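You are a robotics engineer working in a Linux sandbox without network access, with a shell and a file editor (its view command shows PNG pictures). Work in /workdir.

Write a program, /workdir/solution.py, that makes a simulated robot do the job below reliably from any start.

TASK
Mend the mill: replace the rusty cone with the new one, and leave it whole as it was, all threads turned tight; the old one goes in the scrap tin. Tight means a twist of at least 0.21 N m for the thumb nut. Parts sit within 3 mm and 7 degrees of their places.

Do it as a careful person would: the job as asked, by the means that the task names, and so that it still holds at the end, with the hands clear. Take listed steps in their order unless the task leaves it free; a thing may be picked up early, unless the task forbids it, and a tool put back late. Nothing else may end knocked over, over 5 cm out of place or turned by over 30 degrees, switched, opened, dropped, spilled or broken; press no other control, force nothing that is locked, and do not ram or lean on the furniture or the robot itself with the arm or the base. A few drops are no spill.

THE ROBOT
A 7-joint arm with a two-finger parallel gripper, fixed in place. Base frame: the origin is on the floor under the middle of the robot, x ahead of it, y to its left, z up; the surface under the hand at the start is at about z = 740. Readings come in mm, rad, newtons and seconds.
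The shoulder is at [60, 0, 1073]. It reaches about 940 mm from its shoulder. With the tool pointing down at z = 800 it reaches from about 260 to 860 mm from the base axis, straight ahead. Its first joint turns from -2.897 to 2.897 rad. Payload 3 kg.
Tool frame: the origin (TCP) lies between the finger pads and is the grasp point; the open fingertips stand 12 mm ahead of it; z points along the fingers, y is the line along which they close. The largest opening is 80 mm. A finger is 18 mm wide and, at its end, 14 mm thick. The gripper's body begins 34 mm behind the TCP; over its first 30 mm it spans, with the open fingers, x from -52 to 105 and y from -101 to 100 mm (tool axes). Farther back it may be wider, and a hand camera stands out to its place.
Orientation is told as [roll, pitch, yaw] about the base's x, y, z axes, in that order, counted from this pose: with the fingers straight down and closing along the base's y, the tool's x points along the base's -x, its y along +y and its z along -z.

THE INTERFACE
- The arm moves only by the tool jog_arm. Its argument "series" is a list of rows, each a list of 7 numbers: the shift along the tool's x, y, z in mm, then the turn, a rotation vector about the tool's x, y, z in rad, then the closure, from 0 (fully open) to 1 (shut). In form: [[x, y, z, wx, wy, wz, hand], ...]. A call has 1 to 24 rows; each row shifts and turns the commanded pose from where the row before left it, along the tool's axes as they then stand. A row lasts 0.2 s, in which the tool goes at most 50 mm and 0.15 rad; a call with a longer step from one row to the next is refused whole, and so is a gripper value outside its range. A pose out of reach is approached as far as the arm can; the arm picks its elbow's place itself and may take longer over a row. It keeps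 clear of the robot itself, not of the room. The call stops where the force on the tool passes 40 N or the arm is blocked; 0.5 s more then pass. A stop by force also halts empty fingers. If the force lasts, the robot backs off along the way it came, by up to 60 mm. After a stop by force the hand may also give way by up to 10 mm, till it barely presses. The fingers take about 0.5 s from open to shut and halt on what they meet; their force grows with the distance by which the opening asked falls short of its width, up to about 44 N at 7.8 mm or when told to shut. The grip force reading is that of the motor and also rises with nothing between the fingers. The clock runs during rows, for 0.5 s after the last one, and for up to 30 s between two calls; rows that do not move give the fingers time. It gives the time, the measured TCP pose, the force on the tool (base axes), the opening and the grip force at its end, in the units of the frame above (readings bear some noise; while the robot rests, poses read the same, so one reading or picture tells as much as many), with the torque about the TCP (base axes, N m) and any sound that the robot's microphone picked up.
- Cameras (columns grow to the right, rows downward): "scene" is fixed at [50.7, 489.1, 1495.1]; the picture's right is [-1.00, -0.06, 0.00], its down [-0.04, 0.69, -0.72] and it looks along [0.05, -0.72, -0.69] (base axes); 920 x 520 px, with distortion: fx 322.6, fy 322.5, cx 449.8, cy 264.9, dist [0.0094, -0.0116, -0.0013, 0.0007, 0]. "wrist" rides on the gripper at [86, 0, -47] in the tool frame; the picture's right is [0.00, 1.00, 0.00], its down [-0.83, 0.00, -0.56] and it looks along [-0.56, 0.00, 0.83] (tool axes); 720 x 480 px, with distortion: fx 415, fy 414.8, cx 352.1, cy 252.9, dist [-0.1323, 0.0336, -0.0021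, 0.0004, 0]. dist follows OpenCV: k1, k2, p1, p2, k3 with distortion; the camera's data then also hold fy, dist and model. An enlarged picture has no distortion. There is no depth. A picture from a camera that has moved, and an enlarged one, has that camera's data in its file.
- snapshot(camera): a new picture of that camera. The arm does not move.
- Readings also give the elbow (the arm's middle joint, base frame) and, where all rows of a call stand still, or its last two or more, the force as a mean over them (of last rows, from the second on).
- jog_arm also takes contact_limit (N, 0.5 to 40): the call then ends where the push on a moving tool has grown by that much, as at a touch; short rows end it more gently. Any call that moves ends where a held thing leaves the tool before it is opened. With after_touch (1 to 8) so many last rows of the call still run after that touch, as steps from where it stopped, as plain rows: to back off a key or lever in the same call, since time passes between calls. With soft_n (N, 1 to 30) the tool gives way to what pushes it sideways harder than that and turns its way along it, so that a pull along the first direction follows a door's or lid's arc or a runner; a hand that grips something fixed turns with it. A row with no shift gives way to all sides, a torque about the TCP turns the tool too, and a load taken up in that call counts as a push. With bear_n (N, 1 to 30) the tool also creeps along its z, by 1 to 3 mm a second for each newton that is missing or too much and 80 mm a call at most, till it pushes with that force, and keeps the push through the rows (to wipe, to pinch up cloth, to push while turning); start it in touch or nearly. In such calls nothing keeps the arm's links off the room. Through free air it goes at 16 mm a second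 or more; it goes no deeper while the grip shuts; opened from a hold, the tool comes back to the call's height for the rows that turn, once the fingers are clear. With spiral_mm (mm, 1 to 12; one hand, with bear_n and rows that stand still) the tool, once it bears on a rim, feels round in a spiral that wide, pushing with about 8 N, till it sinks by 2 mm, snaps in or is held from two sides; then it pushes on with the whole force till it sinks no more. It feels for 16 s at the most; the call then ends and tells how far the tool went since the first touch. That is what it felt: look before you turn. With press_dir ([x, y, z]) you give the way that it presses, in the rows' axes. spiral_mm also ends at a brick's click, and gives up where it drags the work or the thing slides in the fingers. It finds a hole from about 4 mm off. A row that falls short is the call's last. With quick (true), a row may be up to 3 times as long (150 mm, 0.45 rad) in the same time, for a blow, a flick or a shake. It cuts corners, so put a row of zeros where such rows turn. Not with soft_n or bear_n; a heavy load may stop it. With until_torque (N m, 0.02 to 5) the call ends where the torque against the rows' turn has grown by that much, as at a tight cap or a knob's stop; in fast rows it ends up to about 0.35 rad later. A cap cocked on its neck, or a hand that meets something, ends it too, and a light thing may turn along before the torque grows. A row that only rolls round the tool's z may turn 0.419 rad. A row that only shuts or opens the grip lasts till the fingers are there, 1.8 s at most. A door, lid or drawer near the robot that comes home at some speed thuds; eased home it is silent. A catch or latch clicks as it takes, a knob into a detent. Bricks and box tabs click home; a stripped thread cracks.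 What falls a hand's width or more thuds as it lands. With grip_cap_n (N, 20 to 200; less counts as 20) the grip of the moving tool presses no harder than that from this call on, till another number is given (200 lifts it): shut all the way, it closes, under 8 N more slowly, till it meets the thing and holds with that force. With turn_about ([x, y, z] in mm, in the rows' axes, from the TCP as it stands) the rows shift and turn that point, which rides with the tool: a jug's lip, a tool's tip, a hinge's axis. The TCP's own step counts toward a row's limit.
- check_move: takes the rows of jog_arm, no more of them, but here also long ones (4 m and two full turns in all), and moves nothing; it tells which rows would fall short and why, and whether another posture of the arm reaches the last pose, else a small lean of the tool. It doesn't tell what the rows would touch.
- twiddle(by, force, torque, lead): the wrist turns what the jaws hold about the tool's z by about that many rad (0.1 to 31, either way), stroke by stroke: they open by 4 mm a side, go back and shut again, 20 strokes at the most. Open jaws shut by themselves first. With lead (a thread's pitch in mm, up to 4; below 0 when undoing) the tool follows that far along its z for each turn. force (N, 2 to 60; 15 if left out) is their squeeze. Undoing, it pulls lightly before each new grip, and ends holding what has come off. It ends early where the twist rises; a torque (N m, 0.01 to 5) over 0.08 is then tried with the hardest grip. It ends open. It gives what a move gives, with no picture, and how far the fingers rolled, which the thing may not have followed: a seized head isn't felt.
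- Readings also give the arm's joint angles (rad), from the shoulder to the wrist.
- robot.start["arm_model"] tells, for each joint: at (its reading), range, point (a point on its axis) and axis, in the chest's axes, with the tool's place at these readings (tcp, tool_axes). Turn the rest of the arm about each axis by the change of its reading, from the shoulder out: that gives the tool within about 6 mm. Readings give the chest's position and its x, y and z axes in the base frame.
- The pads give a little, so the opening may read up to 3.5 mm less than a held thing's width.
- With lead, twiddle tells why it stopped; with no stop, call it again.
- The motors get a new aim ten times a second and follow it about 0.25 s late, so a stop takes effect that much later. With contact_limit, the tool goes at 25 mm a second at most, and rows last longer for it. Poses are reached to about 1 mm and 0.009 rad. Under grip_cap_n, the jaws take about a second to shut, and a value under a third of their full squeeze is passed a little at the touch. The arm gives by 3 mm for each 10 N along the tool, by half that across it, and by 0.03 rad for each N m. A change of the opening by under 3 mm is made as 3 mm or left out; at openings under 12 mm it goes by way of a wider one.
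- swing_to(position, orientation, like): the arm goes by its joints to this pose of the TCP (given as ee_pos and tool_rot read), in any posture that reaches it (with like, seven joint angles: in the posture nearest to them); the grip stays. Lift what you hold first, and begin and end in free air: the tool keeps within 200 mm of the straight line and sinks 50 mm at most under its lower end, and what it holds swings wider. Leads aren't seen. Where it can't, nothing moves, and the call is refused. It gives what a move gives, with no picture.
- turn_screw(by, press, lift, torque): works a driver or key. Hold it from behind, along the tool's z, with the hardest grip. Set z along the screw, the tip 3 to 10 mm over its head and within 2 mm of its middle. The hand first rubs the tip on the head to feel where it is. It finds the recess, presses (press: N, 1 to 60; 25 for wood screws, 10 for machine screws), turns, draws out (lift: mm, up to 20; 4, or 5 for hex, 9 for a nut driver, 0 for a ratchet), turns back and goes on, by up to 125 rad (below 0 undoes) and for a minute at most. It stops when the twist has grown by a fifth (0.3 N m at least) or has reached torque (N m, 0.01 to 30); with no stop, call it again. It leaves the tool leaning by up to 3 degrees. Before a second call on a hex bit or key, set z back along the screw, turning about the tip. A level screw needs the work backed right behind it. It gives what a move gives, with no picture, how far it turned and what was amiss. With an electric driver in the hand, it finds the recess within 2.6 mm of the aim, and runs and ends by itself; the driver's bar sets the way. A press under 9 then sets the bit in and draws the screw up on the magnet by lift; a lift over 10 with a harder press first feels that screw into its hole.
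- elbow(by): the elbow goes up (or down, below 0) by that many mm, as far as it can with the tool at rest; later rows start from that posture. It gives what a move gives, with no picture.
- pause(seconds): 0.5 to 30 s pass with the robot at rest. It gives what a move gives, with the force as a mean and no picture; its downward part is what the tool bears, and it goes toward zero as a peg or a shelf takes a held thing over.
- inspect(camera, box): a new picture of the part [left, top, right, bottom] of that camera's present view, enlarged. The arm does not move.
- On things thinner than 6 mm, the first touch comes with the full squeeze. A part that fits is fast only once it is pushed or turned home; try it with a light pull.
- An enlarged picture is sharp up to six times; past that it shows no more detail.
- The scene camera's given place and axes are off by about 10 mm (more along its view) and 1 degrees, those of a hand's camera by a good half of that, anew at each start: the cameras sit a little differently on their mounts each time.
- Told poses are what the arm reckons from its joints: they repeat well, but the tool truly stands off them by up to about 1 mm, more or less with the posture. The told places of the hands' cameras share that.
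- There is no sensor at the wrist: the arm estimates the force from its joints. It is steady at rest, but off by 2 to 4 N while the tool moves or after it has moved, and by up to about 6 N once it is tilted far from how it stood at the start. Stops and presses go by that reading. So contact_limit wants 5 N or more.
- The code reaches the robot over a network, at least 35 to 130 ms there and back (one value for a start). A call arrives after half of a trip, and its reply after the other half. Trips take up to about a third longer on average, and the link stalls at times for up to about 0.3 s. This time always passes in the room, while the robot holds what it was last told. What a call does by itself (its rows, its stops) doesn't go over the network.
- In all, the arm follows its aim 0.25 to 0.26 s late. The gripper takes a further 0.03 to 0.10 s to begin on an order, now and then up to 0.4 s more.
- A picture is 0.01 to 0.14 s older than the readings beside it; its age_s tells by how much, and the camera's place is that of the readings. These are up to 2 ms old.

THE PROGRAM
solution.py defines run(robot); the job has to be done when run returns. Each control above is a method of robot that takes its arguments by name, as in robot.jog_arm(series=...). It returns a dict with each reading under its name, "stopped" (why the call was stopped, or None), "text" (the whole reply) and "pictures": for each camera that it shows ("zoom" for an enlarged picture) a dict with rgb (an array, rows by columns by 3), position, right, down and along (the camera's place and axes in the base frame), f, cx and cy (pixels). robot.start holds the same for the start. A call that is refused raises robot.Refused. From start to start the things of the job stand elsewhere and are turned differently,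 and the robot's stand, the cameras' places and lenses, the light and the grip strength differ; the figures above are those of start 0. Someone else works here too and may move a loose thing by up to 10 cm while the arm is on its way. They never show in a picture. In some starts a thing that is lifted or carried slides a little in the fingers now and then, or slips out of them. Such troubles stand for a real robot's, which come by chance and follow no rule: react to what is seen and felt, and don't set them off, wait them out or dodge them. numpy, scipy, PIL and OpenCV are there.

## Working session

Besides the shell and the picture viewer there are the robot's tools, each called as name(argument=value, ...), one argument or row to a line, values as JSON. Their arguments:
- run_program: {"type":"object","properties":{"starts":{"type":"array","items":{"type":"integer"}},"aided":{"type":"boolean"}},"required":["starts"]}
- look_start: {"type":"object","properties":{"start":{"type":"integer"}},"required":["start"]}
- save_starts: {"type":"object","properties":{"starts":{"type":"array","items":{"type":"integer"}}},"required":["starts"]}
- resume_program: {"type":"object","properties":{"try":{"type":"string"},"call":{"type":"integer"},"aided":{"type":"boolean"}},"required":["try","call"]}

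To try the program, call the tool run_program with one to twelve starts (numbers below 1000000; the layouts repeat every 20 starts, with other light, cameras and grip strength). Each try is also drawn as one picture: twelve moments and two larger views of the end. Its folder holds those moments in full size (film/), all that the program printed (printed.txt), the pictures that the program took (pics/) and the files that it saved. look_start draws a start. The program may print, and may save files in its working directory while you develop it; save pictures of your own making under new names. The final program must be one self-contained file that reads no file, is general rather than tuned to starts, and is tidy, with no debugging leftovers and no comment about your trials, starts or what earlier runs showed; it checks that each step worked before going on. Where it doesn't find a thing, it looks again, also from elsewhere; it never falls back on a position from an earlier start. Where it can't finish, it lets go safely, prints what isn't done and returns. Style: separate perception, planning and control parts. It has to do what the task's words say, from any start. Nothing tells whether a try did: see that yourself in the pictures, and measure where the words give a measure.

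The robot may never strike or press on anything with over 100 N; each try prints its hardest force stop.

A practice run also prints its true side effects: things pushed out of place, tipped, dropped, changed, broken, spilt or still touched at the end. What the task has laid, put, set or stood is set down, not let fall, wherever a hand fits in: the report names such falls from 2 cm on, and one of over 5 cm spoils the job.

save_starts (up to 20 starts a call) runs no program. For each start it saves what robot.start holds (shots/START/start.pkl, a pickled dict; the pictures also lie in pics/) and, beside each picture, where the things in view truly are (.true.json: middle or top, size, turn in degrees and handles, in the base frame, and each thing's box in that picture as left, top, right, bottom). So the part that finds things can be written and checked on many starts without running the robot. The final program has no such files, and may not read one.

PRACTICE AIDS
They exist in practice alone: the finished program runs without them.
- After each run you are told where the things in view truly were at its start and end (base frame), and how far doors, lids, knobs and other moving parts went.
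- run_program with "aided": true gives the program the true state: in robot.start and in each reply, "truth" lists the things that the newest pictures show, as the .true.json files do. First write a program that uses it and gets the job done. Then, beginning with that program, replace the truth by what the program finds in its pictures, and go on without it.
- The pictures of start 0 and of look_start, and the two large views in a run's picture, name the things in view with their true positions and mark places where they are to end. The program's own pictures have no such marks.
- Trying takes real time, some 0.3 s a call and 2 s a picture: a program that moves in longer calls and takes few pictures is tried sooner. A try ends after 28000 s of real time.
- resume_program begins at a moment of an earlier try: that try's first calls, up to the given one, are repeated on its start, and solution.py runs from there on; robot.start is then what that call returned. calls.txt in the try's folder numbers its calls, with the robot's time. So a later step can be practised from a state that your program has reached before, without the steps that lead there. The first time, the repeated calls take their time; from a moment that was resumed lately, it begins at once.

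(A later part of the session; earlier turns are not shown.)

```bash
cd /workdir && ls && wc -l src/*.py solution.py && cat src/4_job.py
```

```text
__pycache__
dev
pics
runs
shots
solution.py
src
start0
tab.py
v
    61 src/0_head.py
   236 src/1_shapes.py
   604 src/2_see.py
   441 src/3_plan.py
   705 src/4_job.py
  2047 solution.py
  4094 total
# ======================================================================================
# Control
# ======================================================================================

TABLE = 740.0
PITCH, THREAD = 1.25, 7.5      # the pitch and the length of the nut's thread
SNUG, TIGHT = 0.08, 0.35       # the twists to which the nut is turned, in N m; 0.21 is asked
SQUEEZE = 30.0
LOOKOUT = np.array([430, 150, TABLE + 360, 0, 0, 0])


class Mishap(Exception):
    """A step went wrong in a way that another try may mend."""


class NoWay(Mishap):
    """A move can't be made, and wasn't begun."""


class DeadEnd(Exception):
    """The job can't be finished."""


class Arm:
    """Moves in terms of stances. `aim` is the commanded stance, `stance` the measured one."""

    def __init__(self, robot):
        self.robot = robot
        self.aim = stance_at(robot.start["ee_pos"], 0, 0)
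        self.note(robot.start)
        self.aim = self.stance
        self.closure = float(np.clip(1 - self.width / 80, 0, 1))

    def note(self, reply):
        turn = Rotation.from_euler("xyz", reply["tool_rot"]).as_rotvec()
        self.tool = frame(reply["ee_pos"], turn) @ POINTING_DOWN
        self.joints, self.elbow = reply["joint angles"], reply["elbow"]
        self.stance = stance_of(self.tool)
        winding = self.aim[3] if abs(self.stance[4]) > 0.1 else heading(self.stance[:3] - SHOULDER) - self.joints[6]
        self.stance[3] = winding + wrap(self.stance[3] - winding)
        self.width, self.squeeze = reply["width"], reply["gripper_force"]
        self.stopped = reply["stopped"] or ""
        if self.stopped:
            self.aim = self.stance
        return reply

    def rows(self, stances):
        poses = [tool_pose(stance) for stance in (self.aim, *stances)]
        steps = [np.linalg.inv(a) @ b for a, b in zip(poses, poses[1:])]
        return [[*map(float, step[:3, 3]), *map(float, Rotation.from_matrix(step[:3, :3]).as_rotvec()), self.closure]
                for step in steps]

    def can_follow(self, corners):
        stances = np.vstack([between(a, b, 150, 0.5) for a, b in zip([self.aim, *corners], corners)])
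        return "would fall short" not in self.robot.check_move(series=self.rows(stances)[:24])

    def move(self, goal, step=30.0, **options):
        """Go straight toward a stance; returns why the arm was stopped on the way, if it was."""
        rows = self.rows([*between(self.aim, goal, step, 0.13), goal])
        self.aim = goal
        for first in range(0, len(rows), 24):
            self.note(self.robot.jog_arm(series=rows[first:first + 24], **options))
            if self.stopped:
                break
        return self.stopped

    def go(self, goal, step=30.0, **options):
        """Get to a stance, making up for what the arm falls short by."""
        for _ in range(2):
            if self.move(goal, step, **options):
                raise Mishap(f"the arm was {self.stopped}")
            error = self.stance - goal
            if np.linalg.norm(error[:3]) < 3 and np.abs(error[3:]).max() < 0.03:
                return
            self.aim = self.stance
        raise Mishap("the arm fell short of its aim")

    def ease(self, goal, limit=9.0):
        """Get to a stance slowly, stopping at any touch; the second leg makes up for the first one's lag."""
        way = np.linalg.norm((goal - self.aim)[:3])
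        if way > 14:
            self.go(goal + (self.aim - goal) * 7 / way, 5.0, contact_limit=limit)
        self.aim = self.stance
        self.go(goal, 3.0, contact_limit=limit)

    def feel(self, goal, limit=6.0):
        """Creep toward a stance; True if something was touched on the way."""
        return bool(self.move(goal, 1.3, contact_limit=limit))

    def lift_elbow(self):
        """Keep the elbow over the arm, where it is clear of the furniture."""
        sag = posture(self.stance)[2][2] - self.elbow[2]
        if sag > 25:
            self.note(self.robot.elbow(by=float(sag)))

    def unwind(self):
        """Take up the plain posture, with the upper arm not rolled, at the same pose of the tool."""
        plain = [heading(self.stance - [*SHOULDER, 0, 0, 0]), -0.5, 0.0, self.joints[3], 0.0, *self.joints[5:]]
        turn = Rotation.from_matrix((self.tool @ POINTING_DOWN)[:3, :3]).as_euler("xyz")
        self.note(self.robot.swing_to(position=self.tool[:3, 3].tolist(), orientation=turn.tolist(), like=plain))
        self.aim = self.stance

    def hand(self, opening, cap=200.0):
        self.closure = float(np.clip(1 - opening / 80, 0, 1))
        self.note(self.robot.jog_arm(series=[[0, 0, 0, 0, 0, 0, self.closure]] * 2, grip_cap_n=cap))

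    def holds(self, width):
        return self.closure == 1 and self.squeeze > 5 and -5 < self.width - width < 3

    def twiddle(self, turn, torque, force=20.0):
        """Turn what lies between the jaws along the nut's thread; returns how far the fingers rolled."""
        lead = float(np.copysign(PITCH, turn))
        reply = self.note(self.robot.twiddle(by=turn, lead=lead, force=force, torque=torque))
        self.aim = self.stance
        self.closure = 1.0 if self.squeeze > 5 else float(np.clip(1 - self.width / 80, 0, 1))
        return abs(reply["fingers rolled"])

    def bear_down(self, stances, **options):
        """Pass through some stances while pressing lightly down."""
        down = [float(v) for v in -self.tool[2, :3]]
        self.note(self.robot.jog_arm(series=self.rows(stances), bear_n=8, press_dir=down, **options))
        self.aim = self.stance

    def wait(self, seconds):
        self.note(self.robot.pause(seconds=seconds))

    def picture(self):
        return self.robot.snapshot(camera="wrist")["pictures"]["wrist"]


class Job:
    """The steps of the job, each checked by sight or by feel."""

    def __init__(self, robot):
        self.arm = Arm(robot)
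        self.mount = np.eye(4)
        self.scene = self.planner = None
        self.references = []       # the survey's stances and pictures
        self.home = set(STACK)     # parts that are known to be on their seats
        self.load = None           # what the hand holds
        self.tight = True          # whether the nut is tight

    # ---- looking and getting about

    def points(self):
        """Points on the hand and on what it holds, in the tool's frame."""
        hand = hand_points(self.arm.width)
        return np.vstack([hand, self.load.body]) if self.load else hand

    def picture(self, margin=6):
        fingers = [apply(self.arm.tool, finger(side, round(self.arm.width))) for side in (-1, 1)]
        return View(self.arm.picture(), self.mount).without(*fingers, margin=margin)

    def look(self):
        """A picture of the table, which is also added to the map."""
        view = self.picture()
        if self.load:
            self.check_hold()
            view = view.without(apply(self.arm.tool, self.load.body), margin=14)
        self.scene.add_to_map(view)
        return view

    def check_hold(self):
        if not self.arm.holds(self.load.width):
            raise Mishap(f"the {self.load.part.name} has left the fingers")

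    @contextmanager
    def attempt(self, stance):
        """Have the planner shun a stance if what is tried there goes wrong."""
        try:
            yield
        except Mishap:
            self.planner.failed.append(stance)
            raise

    def travel(self, goal):
        corners = self.planner.route(self.arm.aim, goal, self.points(), laden=self.load is not None)
        with self.attempt(goal):
            if corners is None or not self.arm.can_follow(corners):
                raise NoWay("the arm has no way there")
            for corner in corners:
                if np.abs((corner - self.arm.aim) * [1, 1, 1, 100, 100, 100]).max() > 1:
                    self.arm.go(corner)
                    self.arm.lift_elbow()

    def reach(self, stance, opening):
        """Bring the hand, opened so far, down to a stance from above."""
        self.arm.hand(opening)
        self.travel(self.planner.hover(stance, self.points()))
        with self.attempt(stance):
            self.arm.ease(stance)

    def face(self, target, distance, wish=None):
        """Bring the camera to where it has a free view of a point."""
        stance = self.planner.vantage(target, distance, self.arm.aim, self.points(), wish)
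        if stance is None:
            raise NoWay("there is no place to look from")
        self.travel(stance)

    def withdraw(self):
        """Rise straight up till the hand and what it holds are free."""
        self.arm.go(self.planner.hover(self.arm.aim, self.points()), 5.0, contact_limit=14.0)

    def survey(self):
        """Find the mill, calibrate the camera on it, and map the table with the tin and the new cone."""
        for aside in (0, -250, 230, -480):
            self.arm.move(raised(self.arm.aim, max(0, TABLE + 330 - self.arm.aim[2])))
            self.arm.move(LOOKOUT + [0, aside, 0, 0, 0, 0])
            first = self.picture(30)
            spots = around(self.arm.aim[:2] + [190, 0], 520, 6)
            found = search(first, mill_with(STACK), np.column_stack([spots, np.full(len(spots), TABLE)]), 6)
            if found and self.study(first, found[0]):
                return
        raise DeadEnd("the mill was not found")

    def study(self, first, mill):
        """Look round a likely mill and at the table in front of it; False if it isn't the mill."""
        self.scene = Scene(mill)
        self.planner = Planner(self.scene)
        self.scene.add_to_map(first)
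        ahead = heading(mill[:3, 3] - SHOULDER)
        middle = mill[:3, 3] + 80 * UP
        stances, views = [self.arm.aim], []
        for target, distance, turn, lean in (
                (mill[:3, 3] + (-220, 170, 0), 450, 0, 0), (mill[:3, 3] + (-220, -170, 0), 450, 0, 0),
                (middle, 350, -1.4, 0), (middle, 300, -1.57, LEAN), (middle, 350, 0, 0),
                (middle, 350, 1.4, 0), (middle, 300, 1.57, LEAN), (middle, 300, 2.5, LEAN)):
            with suppress(Mishap):
                self.face(target, distance, stance_at(target, ahead + turn, lean))
                stances.append(self.arm.aim)
                views.append(self.picture(30))
        close = views[2:]
        if len(close) < 4:
            return False
        mill = calibrate(close, mill)
        if np.median([support(view, mill_with(STACK).solids, mill)[0] for view in close]) < 0.5:
            self.mount[:] = np.eye(4)
            return False
        self.scene = scene = Scene(mill)
        self.planner = Planner(scene)
        for view in (first, *views):
            scene.add_to_map(view)
        scene.clear_map_under(MILL)
        crank = scene.recognise(close, CRANK, scene.spot_of(CRANK)) or self.examine(CRANK, scene.spot_of(CRANK))
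        if not crank:
            raise DeadEnd("the crank was not found")
        scene.put(CRANK, crank.pose)
        scene.crank_turn += scene.crank_error()
        for thing in (TIN, NEW_CONE):
            scene.locate([first, *views], thing)
            if thing not in scene.poses:
                self.find(thing)
            scene.clear_map_under(thing)
        scene.covered.append(scene.middle(NEW_CONE))
        self.references = [(stance, scene.without_parts(view)) for stance, view in zip(stances, [first, *views])]
        return True

    def examine(self, thing, spot):
        """Look at a spot from several sides; returns the sighting of the thing there, or None."""
        views = []
        for turn, lean in ((-1.3, LEAN), (-0.7, 0), (1.0, 0), (2.6, 0)):
            with suppress(NoWay):
                wish = stance_at(spot, heading(spot - SHOULDER) + turn, lean)
                self.face(spot, 220 if isinstance(thing, Part) else 320, wish)
                views.append(self.look())
        return self.scene.recognise(views, thing, spot) if len(views) > 1 else None

    def suspects(self, thing, last):
        """Go about and yield spots where a missing thing may be, beginning near its last place.

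        They are right under that place, where the table has changed since the survey, where such a
        change could be hidden, or else where something looks like the thing."""
        scene = self.scene
        hiding = scene.hiding_places(thing, last)[:7] if isinstance(thing, Part) else []

        def distance(reference):
            view = reference[1]
            return np.linalg.norm(view.pixels(np.array([*last[:2], scene.table])) - view.centre)

        yield from (spot for spot in hiding if np.hypot(*(spot - last)[:2]) < 60)
        for stance, before in sorted(self.references, key=distance):
            with suppress(NoWay):
                self.travel(stance)
                yield from scene.changes(self.look(), before, thing)[:2]
        yield from hiding
        if thing in (TIN, NEW_CONE):
            spots = scene.poses[MILL][:3, 3] + grid((-250, 50), (-400, -130, 130, 400), (0,))
            for spot in sorted(spots, key=lambda spot: np.linalg.norm(spot - last)):
                with suppress(NoWay):
                    self.face(spot, 380, stance_at(spot, heading(spot - SHOULDER) - 1.4, LEAN))
                    yield from map(thing.middle, scene.sight(self.look(), thing, spot, 230)[:1])

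    def find(self, thing):
        """Look hard for a thing: where it was last seen, and then all over the table till it shows plainly."""
        scene = self.scene
        last, tried, found = self.arm.stance[:3], [], None
        if thing in scene.poses:
            last = scene.spot_of(thing)
            tried, found = [last], self.examine(thing, last)
            if thing in self.home and not (found and found.plain):
                return
            if isinstance(thing, Part) and not found:
                del scene.poses[thing]
        suspects = self.suspects(thing, last)
        while not (found and found.plain) and (spot := next(suspects, None)) is not None:
            if all(np.linalg.norm(spot - other) > 20 for other in tried):
                tried.append(spot)
                found = likeliest([found, self.examine(thing, spot)])
        if not found:
            raise DeadEnd(f"the {thing.name} was not found")
        scene.put(thing, found.pose)

    def check(self, thing, view):
        """Bring a thing's pose up to date, finding it anew if need be; True if it was as expected."""
        as_expected = self.scene.confirm(view, thing)
        if not as_expected:
            self.find(thing)
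        return as_expected

    def inspect(self, part, wish=None):
        """Take a close look at a part, and at the mill or the tin if that holds it.

        The height of a part on the shaft shows only from the side; one that is known to be home isn't doubted."""
< truncated lines 342-365 >
...er
        return plan

    def take(self, part, goal, doubt):
        """Take a part after a fresh look, a hard one if there is doubt, unless it is at its goal."""
        scene = self.scene
        if part not in scene.poses or (doubt and not scene.is_on_shaft(scene.poses[part])):
            self.find(part)
            for knocked in scene.neighbours(part, (TIN, *scene.parts(ON_TABLE))):
                self.find(knocked)
        else:
            plan = self.plan_taking(part, goal)
            self.inspect(part, plan and plan[0])
        if scene.is_at(part, goal):
            return
        if plan := self.plan_taking(part, goal):
            self.grasp(*plan)
        elif other := self.planner.blocker(part, self.arm.aim):
            self.shift(other)
        else:
            self.drag_out(part)

    def shift(self, part):
        """Move a part that is in the way to a free spot."""
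        self.inspect(part)
        if plan := self.plan_taking(part, ON_TABLE):
            self.grasp(*plan)
            self.bring(part, ON_TABLE)

    def grasp(self, stance, opening, load):
        """Close on a part and lift it clear."""
        scene, arm, part = self.scene, self.arm, load.part
        self.home.discard(part)
        self.reach(stance, opening)
        off = np.linalg.inv(arm.tool) @ tool_pose(stance)
        load.grip = frame((0, -off[1, 3], 0)) @ off @ load.grip
        with self.attempt(stance):
            if part is NUT and scene.is_on_shaft(scene.poses[part]):
                self.unscrew(stance)
            else:
                arm.hand(0, SQUEEZE)
            if not arm.holds(load.width):
                raise Mishap(f"the fingers missed the {part.name}")
        del scene.poses[part]
        self.load = load
        if stance[5]:
            self.roll_back(stance)
        self.withdraw()

    def roll_back(self, stance):
        """Lift a part that was taken with a rolled hand till the hand has room to stand straight."""
        clear = np.array([*stance[:2], self.scene.table + DEEPEST + 2, *stance[3:]])
        self.arm.go(clear, 3.0, contact_limit=14.0)
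        straight = clear * [1, 1, 1, 1, 1, 0]
        self.arm.go(straight, contact_limit=14.0)
        self.load.grip = np.linalg.inv(tool_pose(stance * [1, 1, 1, 1, 1, 0])) @ tool_pose(stance) @ self.load.grip

    def drag_out(self, part):
        """Drag a part that the fingers can't get round into the open, and see where it has ended."""
        arm = self.arm
        plan = None if self.scene.is_on_shaft(self.scene.poses[part]) else self.planner.dragging(part, arm.aim)
        if plan is None:
            raise Mishap(f"the hand has no room to take the {part.name}")
        start, end = plan
        self.reach(raised(start, 9), 0)
        if arm.feel(raised(start, -9)):
            arm.bear_down([arm.aim] * 3 + list(between(arm.aim, arm.aim + end - start, 5.0, 1.0)))
            self.scene.poses[part] = frame((*(arm.stance - start)[:2], 0)) @ self.scene.poses[part]
        self.withdraw()
        arm.hand(80)
        self.find(part)

    def unscrew(self, stance):
        """Turn the nut off its thread; ends holding it."""
        arm = self.arm
        top = self.scene.table + NUT.seat + NUT.hold[1] + THREAD + 1
        turned, self.tight = 0.0, False
        for _ in range(6):
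            turned += arm.twiddle(-31, 0.6)
            if arm.holds(NUT.hold[2]):
                arm.hand(0, SQUEEZE)
                return
            at_end = turned > 2 * np.pi * THREAD / PITCH or arm.stopped
            arm.hand(NUT.hold[2] + 12)
            centred = np.array([*stance[:2], min(arm.stance[2], top), arm.stance[3], 0, 0])
            arm.ease(centred)
            for _ in range(3 if at_end else 0):
                arm.hand(0, SQUEEZE)
                if not arm.feel(raised(centred, 10), 7.0):
                    return
                arm.hand(NUT.hold[2] + 12)
                arm.ease(centred)
        raise Mishap("the thumb nut does not come off")

    # ---- putting a part down

    def lower(self, stance):
        """Lower the held part till it touches at about this stance; returns how much higher that was."""
        self.arm.move(raised(stance, 9), 5.0, contact_limit=8.0)
        self.check_hold()
        self.arm.feel(raised(stance, -6))
        self.check_hold()
        return self.arm.stance[2] - stance[2]

    def release(self, pose):
        """Let go of the held part, which is to come to rest at this pose."""
        self.scene.poses[self.load.part], self.load = pose, None
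        self.open_and_rise()

    def open_and_rise(self):
        self.arm.hand(min(self.arm.width + 14, 80))
        self.withdraw()

    def set_down(self, place, regrip=False):
        """Set the held part down on the table or in the tin, and see where it has come to rest."""
        scene, load, part = self.scene, self.load, self.load.part

        def plan():
            stance = self.planner.putting(load, place, self.arm.aim, regrip)
            if stance is None:
                raise Mishap(f"there is no room to put the {part.name} {place}")
            return stance

        if place == IN_TIN:
            for _ in range(3):
                self.face(scene.middle(TIN), 260, plan())
                if self.check(TIN, self.look()):
                    break
        stance = plan()
        self.travel(self.planner.hover(stance, self.points()))
        stance[2] += scene.levels(stance[None])[0] - min(load.depth(tool_pose(stance)))
        with self.attempt(stance):
            before, load.sag = load.sag, self.lower(stance)
            if load.sag > before + SHORT_DROP:
                raise Mishap(f"the {part.name} touches down too early")
        pose = self.arm.tool @ load.grip
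        if load.for_mill:
            self.release(part.fallen(pose, scene.levels(part.middle(pose)[None])[0]))
            self.inspect(part)
        else:
            self.release(pose)
            self.find(part)

    def plan_seating(self):
        stance = self.planner.seating(self.load, self.arm.aim)
        if stance is None:
            raise Mishap(f"the {self.load.part.name} can't be seated in this grip")
        return stance

    def seat(self):
        """Put the held part on the shaft and see that it is home."""
        part = self.load.part
        stance = self.start_on_shaft()
        if part is NUT:
            self.screw_on(stance)
        else:
            self.slide_on(stance)
        self.inspect(part)

    def start_on_shaft(self):
        """Get the held part's bore over the shaft's tip; returns the stance in which it would be home."""
        arm, part = self.arm, self.load.part
        for _ in range(3):
            self.face(self.scene.middle(MILL), 270, self.plan_seating())
            if self.check(MILL, self.look()):
                break
        stance = self.plan_seating()
        meeting = raised(stance, SHAFT_TOP - part.seat - part.entry)
        self.travel(self.planner.hover(stance, self.points()))
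        arm.ease(raised(meeting, 9))
        entered = raised(meeting, -4.5 if part is NUT else -7)
        if arm.feel(entered):
            self.work_in(entered)
        return np.array([*arm.aim[:2], *stance[2:]])

    def slide_on(self, stance):
        """Lead the held part down the shaft to its seat and let go of it."""
        scene, arm, part = self.scene, self.arm, self.load.part
        if stance[2] < scene.table + DEEPEST:
            clear = np.array([*stance[:2], scene.table + DEEPEST + 2, *stance[3:]])
            if arm.move(clear, 5.0, contact_limit=8.0):
                self.work_in(clear)
            stance = np.array([*arm.aim[:2], *stance[2:5], DODGE])
            arm.move(np.array([*arm.aim[:5], DODGE]), contact_limit=14.0)
            self.lower(stance)
        elif self.lower(stance) > 7:
            self.work_in(stance, play=SHORT_DROP)
        if arm.stance[2] < stance[2] - 4:
            raise Mishap(f"the {part.name} has not met its seat")
        if part is WORM or abs(arm.stance[2] - stance[2]) < 3:
            self.home.add(part)    # the worm's foot can't be seen, but the lid seats only if the worm is home
        self.release(standing(*scene.seat(part)[:3, 3], heading((arm.tool @ self.load.grip)[:, 0])))

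    def work_in(self, stance, play=3.5):
        """Work a part that has caught on an edge down to this stance, or to within `play` of it.

        A part that has slid down in the fingers is home before the hand is."""
        arm, start = self.arm, self.arm.aim
        self.check_hold()
        arm.bear_down([start] * 3, spiral_mm=5)
        if arm.stance[2] > start[2] - 2:
            arm.bear_down([*between(arm.aim, raised(start, arm.aim[2] - start[2]), 1.5, 0.01)])
        if arm.stance[2] > stance[2] + 3.5:
            arm.feel(raised(arm.aim, stance[2] - 2 - arm.aim[2]))
        if arm.stance[2] > stance[2] + play:
            raise Mishap(f"the {self.load.part.name} does not go down the shaft")

    def screw_on(self, stance):
        """Set the held nut on its thread and run it down till it is snug."""
        self.arm.feel(raised(stance, 1.5))
        self.check_hold()
        self.load, self.scene.poses[NUT] = None, frame(THREAD * UP) @ self.scene.seat(NUT)
        self.turn_nut(SNUG, force=20.0)

    def turn_nut(self, torque, force):
        """Turn the nut, which lies between the jaws, down its thread till the twist has grown to this."""
        arm, seat = self.arm, self.scene.seat(NUT)
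        height = seat[2, 3] + NUT.hold[1]
        for _ in range(5):
            arm.hand(NUT.hold[2] + 12)
            arm.ease(np.array([*seat[:2, 3], np.clip(arm.stance[2], height, height + THREAD - 1), arm.stance[3], 0, 0]))
            arm.twiddle(31, torque, force)
            if arm.width < NUT.hold[2] - 5:
                raise Mishap("the fingers missed the thumb nut")
            if "torque asked" in arm.stopped:
                self.scene.poses[NUT] = seat
                self.open_and_rise()
                return
        raise Mishap("the thumb nut does not get tight")

    def straighten_crank(self):
        """Close the jaws on the crank's knob where it belongs, as the nut drags the crank round."""
        stance = self.planner.straightening(self.arm.aim)
        if stance is None:
            return
        try:
            self.reach(stance, 64)
            self.arm.hand(0, 20.0)
            self.open_and_rise()
        except Mishap as mishap:
            self.recover(mishap)

    def tighten(self):
        """Give the snug nut its full twist."""
        self.inspect(NUT)
        plan = self.plan_taking(NUT, SEATED) if self.scene.is_at(NUT, SEATED) else None
        if plan is None:
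            raise Mishap("the thumb nut can't be tightened")
        self.reach(*plan[:2])
        self.turn_nut(TIGHT, force=60.0)
        self.tight = True

    # ---- the job

    def recover(self, mishap):
        """Get the hand free after a mishap."""
        print(f"Mishap: {mishap}.")
        self.free_hand()

    def free_hand(self):
        """Note whether the load is lost, open empty fingers, and rise. A load that stays may have slid."""
        arm, load = self.arm, self.load
        arm.wait(1.5)
        arm.aim = arm.stance
        if load and not arm.holds(load.width):
            if self.scene.is_on_shaft(arm.tool @ load.grip):
                self.scene.poses[load.part] = self.scene.seat(load.part)
            self.load = None
        if self.load:
            load.for_mill = False
        elif arm.closure == 1:
            arm.hand(min(arm.width + 14, 80))
        least = np.clip(self.scene.table + 280 - arm.aim[2], 0, 25)
        arm.move(self.planner.hover(arm.aim, self.points(), least), 5.0, contact_limit=14.0)

    def untwist(self):
        """Unwind the arm, high over the table's near side, if its upper arm has rolled round."""
        if abs(self.arm.joints[2]) > 1.6:
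            self.travel(LOOKOUT)
            with suppress(self.arm.robot.Refused):
                self.arm.unwind()

    def bring(self, part, goal):
        """Get a part onto the table, into the tin or onto its seat, by way of the table if need be."""
        doubt = False
        for _ in range(20):
            try:
                if not self.load:
                    self.untwist()
                    self.take(part, goal, doubt)
                doubt = False
                if self.load and goal == SEATED and self.load.for_mill:
                    self.seat()
                elif self.load:
                    self.set_down(IN_TIN if self.load.part is OLD_CONE else ON_TABLE, regrip=goal == SEATED)
                if self.scene.is_at(part, goal):
                    return
            except Mishap as mishap:
                doubt = True
                self.recover(mishap)
        raise DeadEnd(f"the {part.name} is not {goal}")

    def finish(self):
        """Straighten the crank, tighten the nut and look the work over; True if nothing is amiss."""
        try:
            if not self.tight:
                self.straighten_crank()
                self.tighten()
            self.inspect(OLD_CONE)
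            self.inspect(NUT)
            self.find(CRANK)
        except Mishap as mishap:
            self.recover(mishap)
            return False
        return next_step(self.scene) is None

    def mend(self):
        for _ in range(4):
            for _ in range(3 * len(STACK)):
                if step := next_step(self.scene):
                    self.bring(*step)
            if next_step(self.scene) is None and self.finish():
                return
        raise DeadEnd("the finished mill does not pass its check")

    def let_go(self):
        """Leave what the hand holds on the table, or else on whatever lies under it."""
        self.free_hand()
        try:
            if self.load:
                self.set_down(ON_TABLE)
        except (Mishap, DeadEnd) as mishap:
            self.recover(mishap)
        if self.load:
            self.arm.move(raised(self.arm.aim, self.scene.table - self.arm.aim[2]), 5.0, contact_limit=8.0)
            self.scene.poses[self.load.part], self.load = self.arm.tool @ self.load.grip, None
            self.free_hand()

    def undone(self):
        if self.scene is None:
            return ["everything"]
        goals = ((OLD_CONE, IN_TIN), *((part, SEATED) for part in MENDED))
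        amiss = [f"the {part.name} is not {goal}" for part, goal in goals if part not in self.scene.parts(goal)]
        return amiss if self.tight else [*amiss, "the thumb nut is not tight"]


def run(robot):
    job = Job(robot)
    try:
        job.survey()
        job.mend()
        print("The mill is mended and the rusty cone is in the scrap tin.")
    except Exception as trouble:       # whatever has gone wrong, the hand lets go safely
        if job.scene:
            with suppress(robot.Refused):
                job.let_go()
        print(f"Stopped: {trouble}. Not done: {'; '.join(job.undone())}.")
```

```bash
cd /workdir && sed -n 336,370p src/4_job.py && cat src/0_head.py && cat dev/t5.py
```

```text
    # ---- taking a part

    def plan_taking(self, part, goal):
        """The (stance, opening, load) for taking a part, if possible so that it can go straight to its goal."""
        cost, plan = np.inf, None
        if goal == SEATED and self.scene.stands(part):
            cost, plan = self.planner.taking(part, True, self.arm.aim)
        if cost > DETOUR:
            other_cost, other = self.planner.taking(part, False, self.arm.aim)
            if other_cost + DETOUR < cost:
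                return other
        return plan

    def take(self, part, goal, doubt):
        """Take a part after a fresh look, a hard one if there is doubt, unless it is at its goal."""
        scene = self.scene
        if part not in scene.poses or (doubt and not scene.is_on_shaft(scene.poses[part])):
            self.find(part)
            for knocked in scene.neighbours(part, (TIN, *scene.parts(ON_TABLE))):
                self.find(knocked)
        else:
            plan = self.plan_taking(part, goal)
            self.inspect(part, plan and plan[0])
        if scene.is_at(part, goal):
            return
        if plan := self.plan_taking(part, goal):
            self.grasp(*plan)
        elif other := self.planner.blocker(part, self.arm.aim):
            self.shift(other)
        else:
            self.drag_out(part)

    def shift(self, part):
        """Move a part that is in the way to a free spot."""
"""Mend the poppy mill: strip the shaft, swap the rusty cone for the new one, rebuild, tighten.

The file has four parts: the shapes of the things, perception (pictures to poses), planning
(grips, parking places and paths) and control (moves and the steps of the job).
Lengths are in mm, angles in rad, poses are 4 x 4 matrices in the robot's base frame.
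"""
from contextlib import contextmanager, suppress
from copy import copy
from dataclasses import dataclass, replace
from functools import cache, cached_property
from typing import NamedTuple

import cv2
import numpy as np
from scipy.spatial.transform import Rotation

UP = np.array([0.0, 0.0, 1.0])
QUARTER = np.pi / 2


def frame(position=(0, 0, 0), turn=(0, 0, 0)):
    """A pose from a position and a rotation vector."""
    pose = np.eye(4)
    pose[:3, :3] = cv2.Rodrigues(np.array(turn, float))[0]
    pose[:3, 3] = position
    return pose


def standing(x, y, z, yaw=0.0):
    return frame((x, y, z), (0, 0, yaw))


def apply(pose, points):
    return np.asarray(points, float) @ pose[:3, :3].T + pose[:3, 3]


def wrap(angle, period=2 * np.pi):
    return (angle + period / 2) % period - period / 2


def heading(vector):
    return float(np.arctan2(vector[1], vector[0]))


def tilt_of(pose):
    return float(np.arccos(np.clip(pose[2, 2], -1, 1)))


def flat(angle):
    """The level unit vector with this heading."""
    return np.array([np.cos(angle), np.sin(angle), 0.0])


def grid(*axes):
    return np.stack(np.meshgrid(*axes, indexing="ij"), -1).reshape(-1, len(axes))


def span(low, high, step):
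    return np.linspace(low, high, int(np.ceil(abs(high - low) / step)) + 1)


from P import *
import re
from multiprocessing import Pool
N={t.name:t for t in (*STACK,NEW_CONE)}
def one(d):
    if not os.path.exists(d+'/log.txt'): return []
    L=open(d+'/log.txt').read().split('\n'); out=[]
    fs=sorted(glob.glob(d+'/pics/*wrist.png'),key=lambda f:int(f.split('/')[-1].split('_')[0]))
    sts=sorted((int(f.split('state')[-1][:-4]),f) for f in glob.glob(d+'/state*.pkl'))
    cur=None; low=None; w=80; wi=False
    for l in L:
        m=re.search(r' w ([\d.]+) g ',l)
        if m: w=round(float(m.group(1)))
        m=re.search(r'== bring (.*) seated',l)
        if m: cur=N[m.group(1)]; low=None; wi=False
        if '== work_in' in l: wi=True
        m=re.search(r'lower (.*) (-?[\d.]+)$',l)
        if m: low=float(m.group(2))
        if '== set_down' in l or 'Mishap' in l: low=None
        m=re.search(r'#(\d+) +confirm mill True pic (\d+)',l)
        if m and cur and low is not None:
            nxt=[f for n,f in sts if n>=int(m.group(1))]
            if nxt and cur not in (CRANK,NUT):
                sc,mount=state(nxt[0]); v=nofingers(View(loadpic(fs[int(m.group(2))]),mount),w)
                steep=np.degrees(np.arctan2(np.hypot(*(v.pose[:3,3]-sc.seat(cur)[:3,3])[:2]),v.pose[2,3]-sc.seat(cur)[2,3]))
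                i=MENDED.index(cur); r=[]
                for p in (cur,MENDED[i+1]):
                    r.append(marks(v,p,sc.fit(v,p,sc.seat(p)))[0] if p is not CRANK else 0)
                out.append((cur.name,low,wi,steep,*r,d.split('/')[-1],int(m.group(2))))
            low=None
    return out
if __name__=='__main__':
    with Pool(2) as P_: R=sum(P_.map(one,sorted(glob.glob('/workdir/runs/04[0145]_*')+glob.glob('/workdir/runs/03[2-9]_*'))),[])
    pickle.dump(R,open('t5.pkl','wb'))
    for i,p in enumerate(MENDED[:6]):
        a=[r for r in R if r[0]==p.name]; neg=[r[5] for r in R if i and r[0]==MENDED[i-1].name]
        print(p.name,len(a),'least',p.least,'pos',np.percentile([r[4] for r in a],[0,2,10,50]),'neg',np.percentile(neg,[50,90,98,100]) if neg else '','steep',np.percentile([r[3] for r in a],[0,50,100]).round(),'low',np.sort([r[1] for r in a])[[0,1,-6,-5,-4,-3,-2,-1]],'work_in',sum(r[2] for r in a))
```

```bash
cd /workdir && cat src/1_shapes.py
```

```text
# ======================================================================================
# Shapes
# ======================================================================================

@dataclass(frozen=True)
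class Lathe:
    """A solid turned about z. Wall and bore are (radius, z) corners from the foot up."""
    wall: tuple
    bore: tuple = ()
    at: tuple = (0, 0, 0)

    def inside(self, points, slack=0.7):
        x, y, z = np.moveaxis(points - self.at, -1, 0)
        radius = np.hypot(x, y)
        radii, heights = np.array(self.wall, float).T
        outer = np.minimum(np.interp(z - slack, heights, radii, 0, 0),
                           np.interp(z + slack, heights, radii, 0, 0))
        solid = radius < outer - slack
        if self.bore:
            radii, heights = np.array(self.bore, float).T
            solid &= radius > np.interp(z, heights, radii, -9, -9) + slack
        return solid

    def edges(self, eye, step):
        """Points and directions of the rims, and of the flanks as seen from the eye.

        The bore's mouth gets many points however small it is, as it tells which end is up."""
        eye = eye - self.at
        grazing = 0.08 * np.hypot(*eye[:2])
        mouths = [c for c in self.bore[:1] if eye[2] + grazing < c[1] <= self.wall[0][1]]
        mouths += [c for c in self.bore[-1:] if eye[2] - grazing > c[1] >= self.wall[-1][1]]
        points, tangents = [], []
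        for radius, z in (*self.wall, *mouths):
            angle = span(0, 2 * np.pi, min(step / radius, 0.1 if (radius, z) in mouths else 0.35))[1:]
            ring = np.stack([np.cos(angle), np.sin(angle), 0 * angle], 1)
            points.append(ring * radius + z * UP)
            tangents.append(np.cross(UP, ring))
        for (r0, z0), (r1, z1) in zip(self.wall, self.wall[1:]):
            if z1 - z0 < 3:
                continue
            slope = (r1 - r0) / (z1 - z0)
            cosine = (r0 + slope * (eye[2] - z0)) / max(np.hypot(*eye[:2]), 1e-6)
            if abs(cosine) < 0.98:
                z = span(z0 + 1, z1 - 1, step)[:, None]
                for side in (-1, 1):
                    out = flat(heading(eye) + side * np.arccos(cosine))
                    points.append(out * (r0 + slope * (z - z0)) + z * UP)
                    tangents.append(np.tile(out * slope + UP, (len(z), 1)))
        return np.vstack(points) + self.at, np.vstack(tangents)

    def surface(self, step):
        corners = np.array([(0, self.wall[0][1]), *self.wall, (0, self.wall[-1][1])], float)
        points = []
        for a, b in zip(corners, corners[1:]):
            for radius, z in np.linspace(a, b, int(np.linalg.norm(b - a) / step) + 2):
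                angle = span(0, 2 * np.pi, step / max(radius, 1))
                points.append(np.stack([radius * np.cos(angle), radius * np.sin(angle), z + 0 * angle], 1))
        return np.vstack(points) + self.at


@dataclass(frozen=True)
class Block:
    """A box between two corners; its edges are taken to end `corner` short of each other."""
    low: tuple
    high: tuple
    corner: float = 1.0
    at: tuple = (0, 0, 0)

    def inside(self, points, slack=0.7):
        points = points - self.at
        return np.all((points > np.add(self.low, slack)) & (points < np.subtract(self.high, slack)), -1)

    def edges(self, eye, step):
        """Points and directions of the level edges."""
        points = []
        for along in (0, 1):
            axes = list(zip(self.low, self.high))
            axes[along] = span(self.low[along] + self.corner, self.high[along] - self.corner, step)
            points.append(grid(*axes))
        tangents = [np.tile(np.eye(3)[along], (len(p), 1)) for along, p in enumerate(points)]
        return np.vstack(points) + self.at, np.vstack(tangents)

    def surface(self, step):
        points = grid(*(span(a, b, step) for a, b in zip(self.low, self.high)))
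        return points[~self.inside(points + self.at, 0.1)] + self.at


def outline(solids, eye, step):
    """The edge points of a body that the eye sees, with their directions, in the body's frame."""
    points, tangents = map(np.vstack, zip(*(solid.edges(eye, step) for solid in solids)))
    sight = eye - points
    sight /= np.linalg.norm(sight, axis=1, keepdims=True)
    rays = points[:, None] + sight[:, None] * (1.5 * 1.16 ** np.arange(34))[:, None]
    seen = ~np.any([solid.inside(rays).any(1) for solid in solids], 0)
    return points[seen], tangents[seen]


@cache
def skin(solids, step=4.0):
    """Points all over a body's surface."""
    return np.vstack([solid.surface(step) for solid in solids])


def tube(radius, low, high, bore=0.0):
    return Lathe(((radius, low), (radius, high)), ((bore, low), (bore, high)) if bore else ())


@dataclass(frozen=True, eq=False)
class Thing:
    """Something to be found. Its own frame has the origin in the middle of its foot, z up."""
    name: str
    solids: tuple              # the shape that shows in pictures
    tint: tuple                # ranges of hue (degrees), saturation and lightness against the table's
    tilts: tuple = (0.0,)      # the ways it can rest, as turns about its x
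    period: float = 0.0        # the turn about its z after which it looks the same; 0 if it is round
    envelope: tuple = ()       # the room it takes up, where that is more than the shape
    least: float = 0.4         # the share of its outline that a picture has to confirm
    cover: float = 0.05        # the share of the picture round it that has to have its tint
    lying: tuple = ()          # the shape that shows when it lies on its side, where that is another

    def shape(self, pose):
        return self.lying if self.lying and abs(pose[2, 2]) < 0.5 else self.solids

    @property
    def bulk(self):
        return skin(self.envelope or self.solids)

    def middle(self, pose):
        return apply(pose, (self.bulk.min(0) + self.bulk.max(0)) / 2)

    def placed(self, pose, spot):
        """A pose shifted so that it rests with its middle over a point of a level surface."""
        return frame(spot - np.array([*self.middle(pose)[:2], apply(pose, self.bulk)[:, 2].min()])) @ pose

    def resting(self, tilt, yaw, spot, pitch=0.0):
        return self.placed(frame(turn=(0, 0, yaw)) @ frame(turn=(tilt, pitch, 0)), spot)


@dataclass(frozen=True, eq=False)
class Part(Thing):
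    """A part that goes on the mill's shaft."""
    seat: float = 0.0          # height of its foot over the table when it is on the mill
    hold: tuple = ()           # x, height and width of the grip that takes it off and puts it on
    handles: tuple = ()        # the same for grips that only shift it or turn it over, the best first
    lean: float = 0.0          # lean of the hand at which the shaft passes behind the fingers
    entry: float = 0.0         # height of the bore that first meets the shaft
    reversible: bool = False   # whether its two ends are alike

    def toppling(self, pose):
        """Its tilt at a pose, and the tilt at which it comes to rest from there: if in doubt, the greater one."""
        tilt = tilt_of(pose)
        if self.reversible:
            tilt = min(tilt, np.pi - tilt)
        tipping = np.arctan2(*np.ptp(self.bulk, axis=0)[1:])
        return tilt, 0.0 if tilt < 0.8 * tipping else QUARTER if tilt < np.pi - 1.1 * tipping else np.pi

    def fallen(self, pose, level):
        """The pose in which it comes to rest on a level surface if it is let go at this one."""
        _, rest = self.toppling(pose)
        spot = np.array([*self.middle(pose)[:2], level])
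        if rest == 0:
            return self.resting(0.0, heading(pose[:, 0]), spot)
        return self.placed(frame(turn=(rest - tilt_of(pose)) * flat(heading(pose[:, 2]) + QUARTER)) @ pose, spot)


ANY = (-999, 999)
BRASS = ((-14, 30), (1.12, 9), ANY)
STEEL = (ANY, (0, 0.6), (0.25, 9))
BLACK = (ANY, (0, 0.7), (0, 0.65))
RED = ((-70, -18), (0.7, 9), ANY)
BROWN = ((-70, -7), (0.3, 9), (0, 0.85))
CREAM = ((-20, 45), (0.1, 1.4), (0.5, 9))
BEECH = ((-16, 4), (0.6, 1.5), (0.35, 9))

LEAN = np.radians(42)
ROLLING = (0.0, QUARTER, np.pi)
NUT = Part("thumb nut", (Lathe(((14.8, 0), (14.8, 17.2)), ((4.2, 0), (4.2, 13))),), BRASS, ROLLING,
           seat=170, hold=(0, 11.5, 30), handles=((0, 11, 30), (0, 7, 30)))
CRANK = Part("crank", (tube(11.9, 0, 12, 4.5), Block((10, -6, 1), (72, 6, 4.7)),
                       Lathe(((10, 4.7), (10, 32), (7.6, 34.4)), at=(64, 0, 0))),
             BLACK, (0.0, QUARTER, -QUARTER), 2 * np.pi, least=0.35,
             seat=158, hold=(0, 11, 24), handles=((64, 22, 20), (0, 11, 24), (64, 31, 20)))
LID = Part("lid", (tube(25.8, 0, 6, 4.5), tube(29.6, 6, 10), tube(12, 10, 24.3, 4.5)), BEECH,
           (*ROLLING, np.pi - 0.68), seat=134, hold=(0, 21, 24), handles=((0, 8, 59), (0, 21, 24)))
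HOPPER = Part("hopper", (Lathe(((23.3, 0), (23.3, 10), (29.7, 28), (29.7, 56)), ((19.8, 0), (26.4, 28), (26.4, 56))),),
              CREAM, (*ROLLING, QUARTER - 0.22), seat=84, hold=(0, 49, 59), lean=LEAN,
              handles=((0, 42, 59), (0, 32, 59), (0, 3, 47), (0, 54, 59)))
WORM = Part("feed worm", (tube(10, 4, 48), tube(8, 48, 55, 4.5)), STEEL, (0.0, QUARTER),
            envelope=(tube(10, 0, 55),), least=0.28, lying=(tube(8.2, 0, 55, 4.5),), reversible=True,
            seat=77, hold=(0, 43, 20), lean=LEAN, handles=((0, 34, 20), (0, 21, 20), (0, 45, 20), (0, 10, 20)))
HOUSING = Part("housing", (Lathe(((31.5, 0), (31.5, 34.6)), ((28, 0), (28, 30))), tube(19, 36, 52.3, 15)),
               RED, ROLLING, seat=48, hold=(0, 53, 38), lean=LEAN, entry=33,
               handles=((0, 22, 63), (0, 47, 38), (0, 8, 63)))
RING = Part("grinding ring", (Lathe(((27, 0), (27, 26.1)), ((21.5, 0), (14.4, 26.1))),), STEEL, ROLLING,
            seat=53, hold=(0, 32.5, 54), lean=LEAN, entry=13, handles=((0, 13, 54), (0, 26, 54), (0, 0, 54)))
NEW_CONE = Part("new cone", (Lathe(((19.9, 0), (19.9, 10), (11.3, 24.2)), ((4.5, 0), (4.5, 24.2))),),
                STEEL, (*ROLLING, QUARTER + 0.54), least=0.25,
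                seat=53, hold=(0, 16, 40), lean=LEAN, handles=((0, 7, 40), (0, 14, 40)))
OLD_CONE = replace(NEW_CONE, name="rusty cone", tint=BROWN)
STACK = (OLD_CONE, RING, HOUSING, WORM, HOPPER, LID, CRANK, NUT)
MENDED = (NEW_CONE, *STACK[1:])

BOX_TOP, BOX_HALF, SHAFT_TOP = 48.0, 62.2, 183.0
SHAFT = (tube(28.1, 48, 52.3), Lathe(((4, 53), (4, 180.4), (2.9, SHAFT_TOP))))
MILL = Thing("mill", (Block((-70.2, -70.2, 4), (70.2, 70.2, 5.5), 6),
                      Block((-BOX_HALF, -BOX_HALF, 5.5), (BOX_HALF, BOX_HALF, 45.6), 6), *SHAFT),
             BROWN, period=QUARTER, least=0.35, cover=0.2,
             envelope=(Block((-71, -71, 0), (71, 71, 7)), Block((-63, -63, 0), (63, 63, BOX_TOP)), *SHAFT,
                       Block((-81, -16, 0), (81, 16, 30)), Block((-16, -81, 0), (16, 81, 30))))

TIN_FLOOR, TIN_HALF = 4.0, 47.0
TIN = Thing("scrap tin", (Block((-49.5, -49.5, 0.5), (49.5, 49.5, 21.5), 8),), STEEL, period=QUARTER,
            least=0.5, cover=0.2,
            envelope=(Block((-50, -50, 0), (50, 50, TIN_FLOOR)),
                      Block((-50, -50, 0), (50, -TIN_HALF, 22)), Block((-50, TIN_HALF, 0), (50, 50, 22)),
                      Block((-50, -50, 0), (-TIN_HALF, 50, 22)), Block((TIN_HALF, -50, 0), (50, 50, 22))))

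PAD_AHEAD = 3.0                # the middle of the pads lies this far along the tool's z
HAND = (Block((-31, -101, -100), (31, 101, -34)), Block((-57, -15, -88), (-31, 15, -48)),
        Block((31, -5, -95), (80, 5, -68)), Block((75, -14, -82), (109, 14, -48)),
        tube(48, -160, -100), tube(60, -260, -160))


def mill_with(parts):
    """The mill as it looks with these parts seated; the crank may point anywhere and is left out."""
    seated = [replace(solid, at=(0, 0, part.seat)) for part in parts if part.period == 0 for solid in part.solids]
    return replace(MILL, solids=MILL.solids + tuple(seated))


@cache
def finger(side, opening):
    """Points on one finger, in the tool's frame."""
    x, depth, z = grid(span(-9, 9, 5), span(0, 1, 0.25), span(-34, 12, 5)).T
    return np.stack([x, side * (opening / 2 + depth * np.interp(z, (-34, -6, 12), (27, 17, 14))), z], 1)
```

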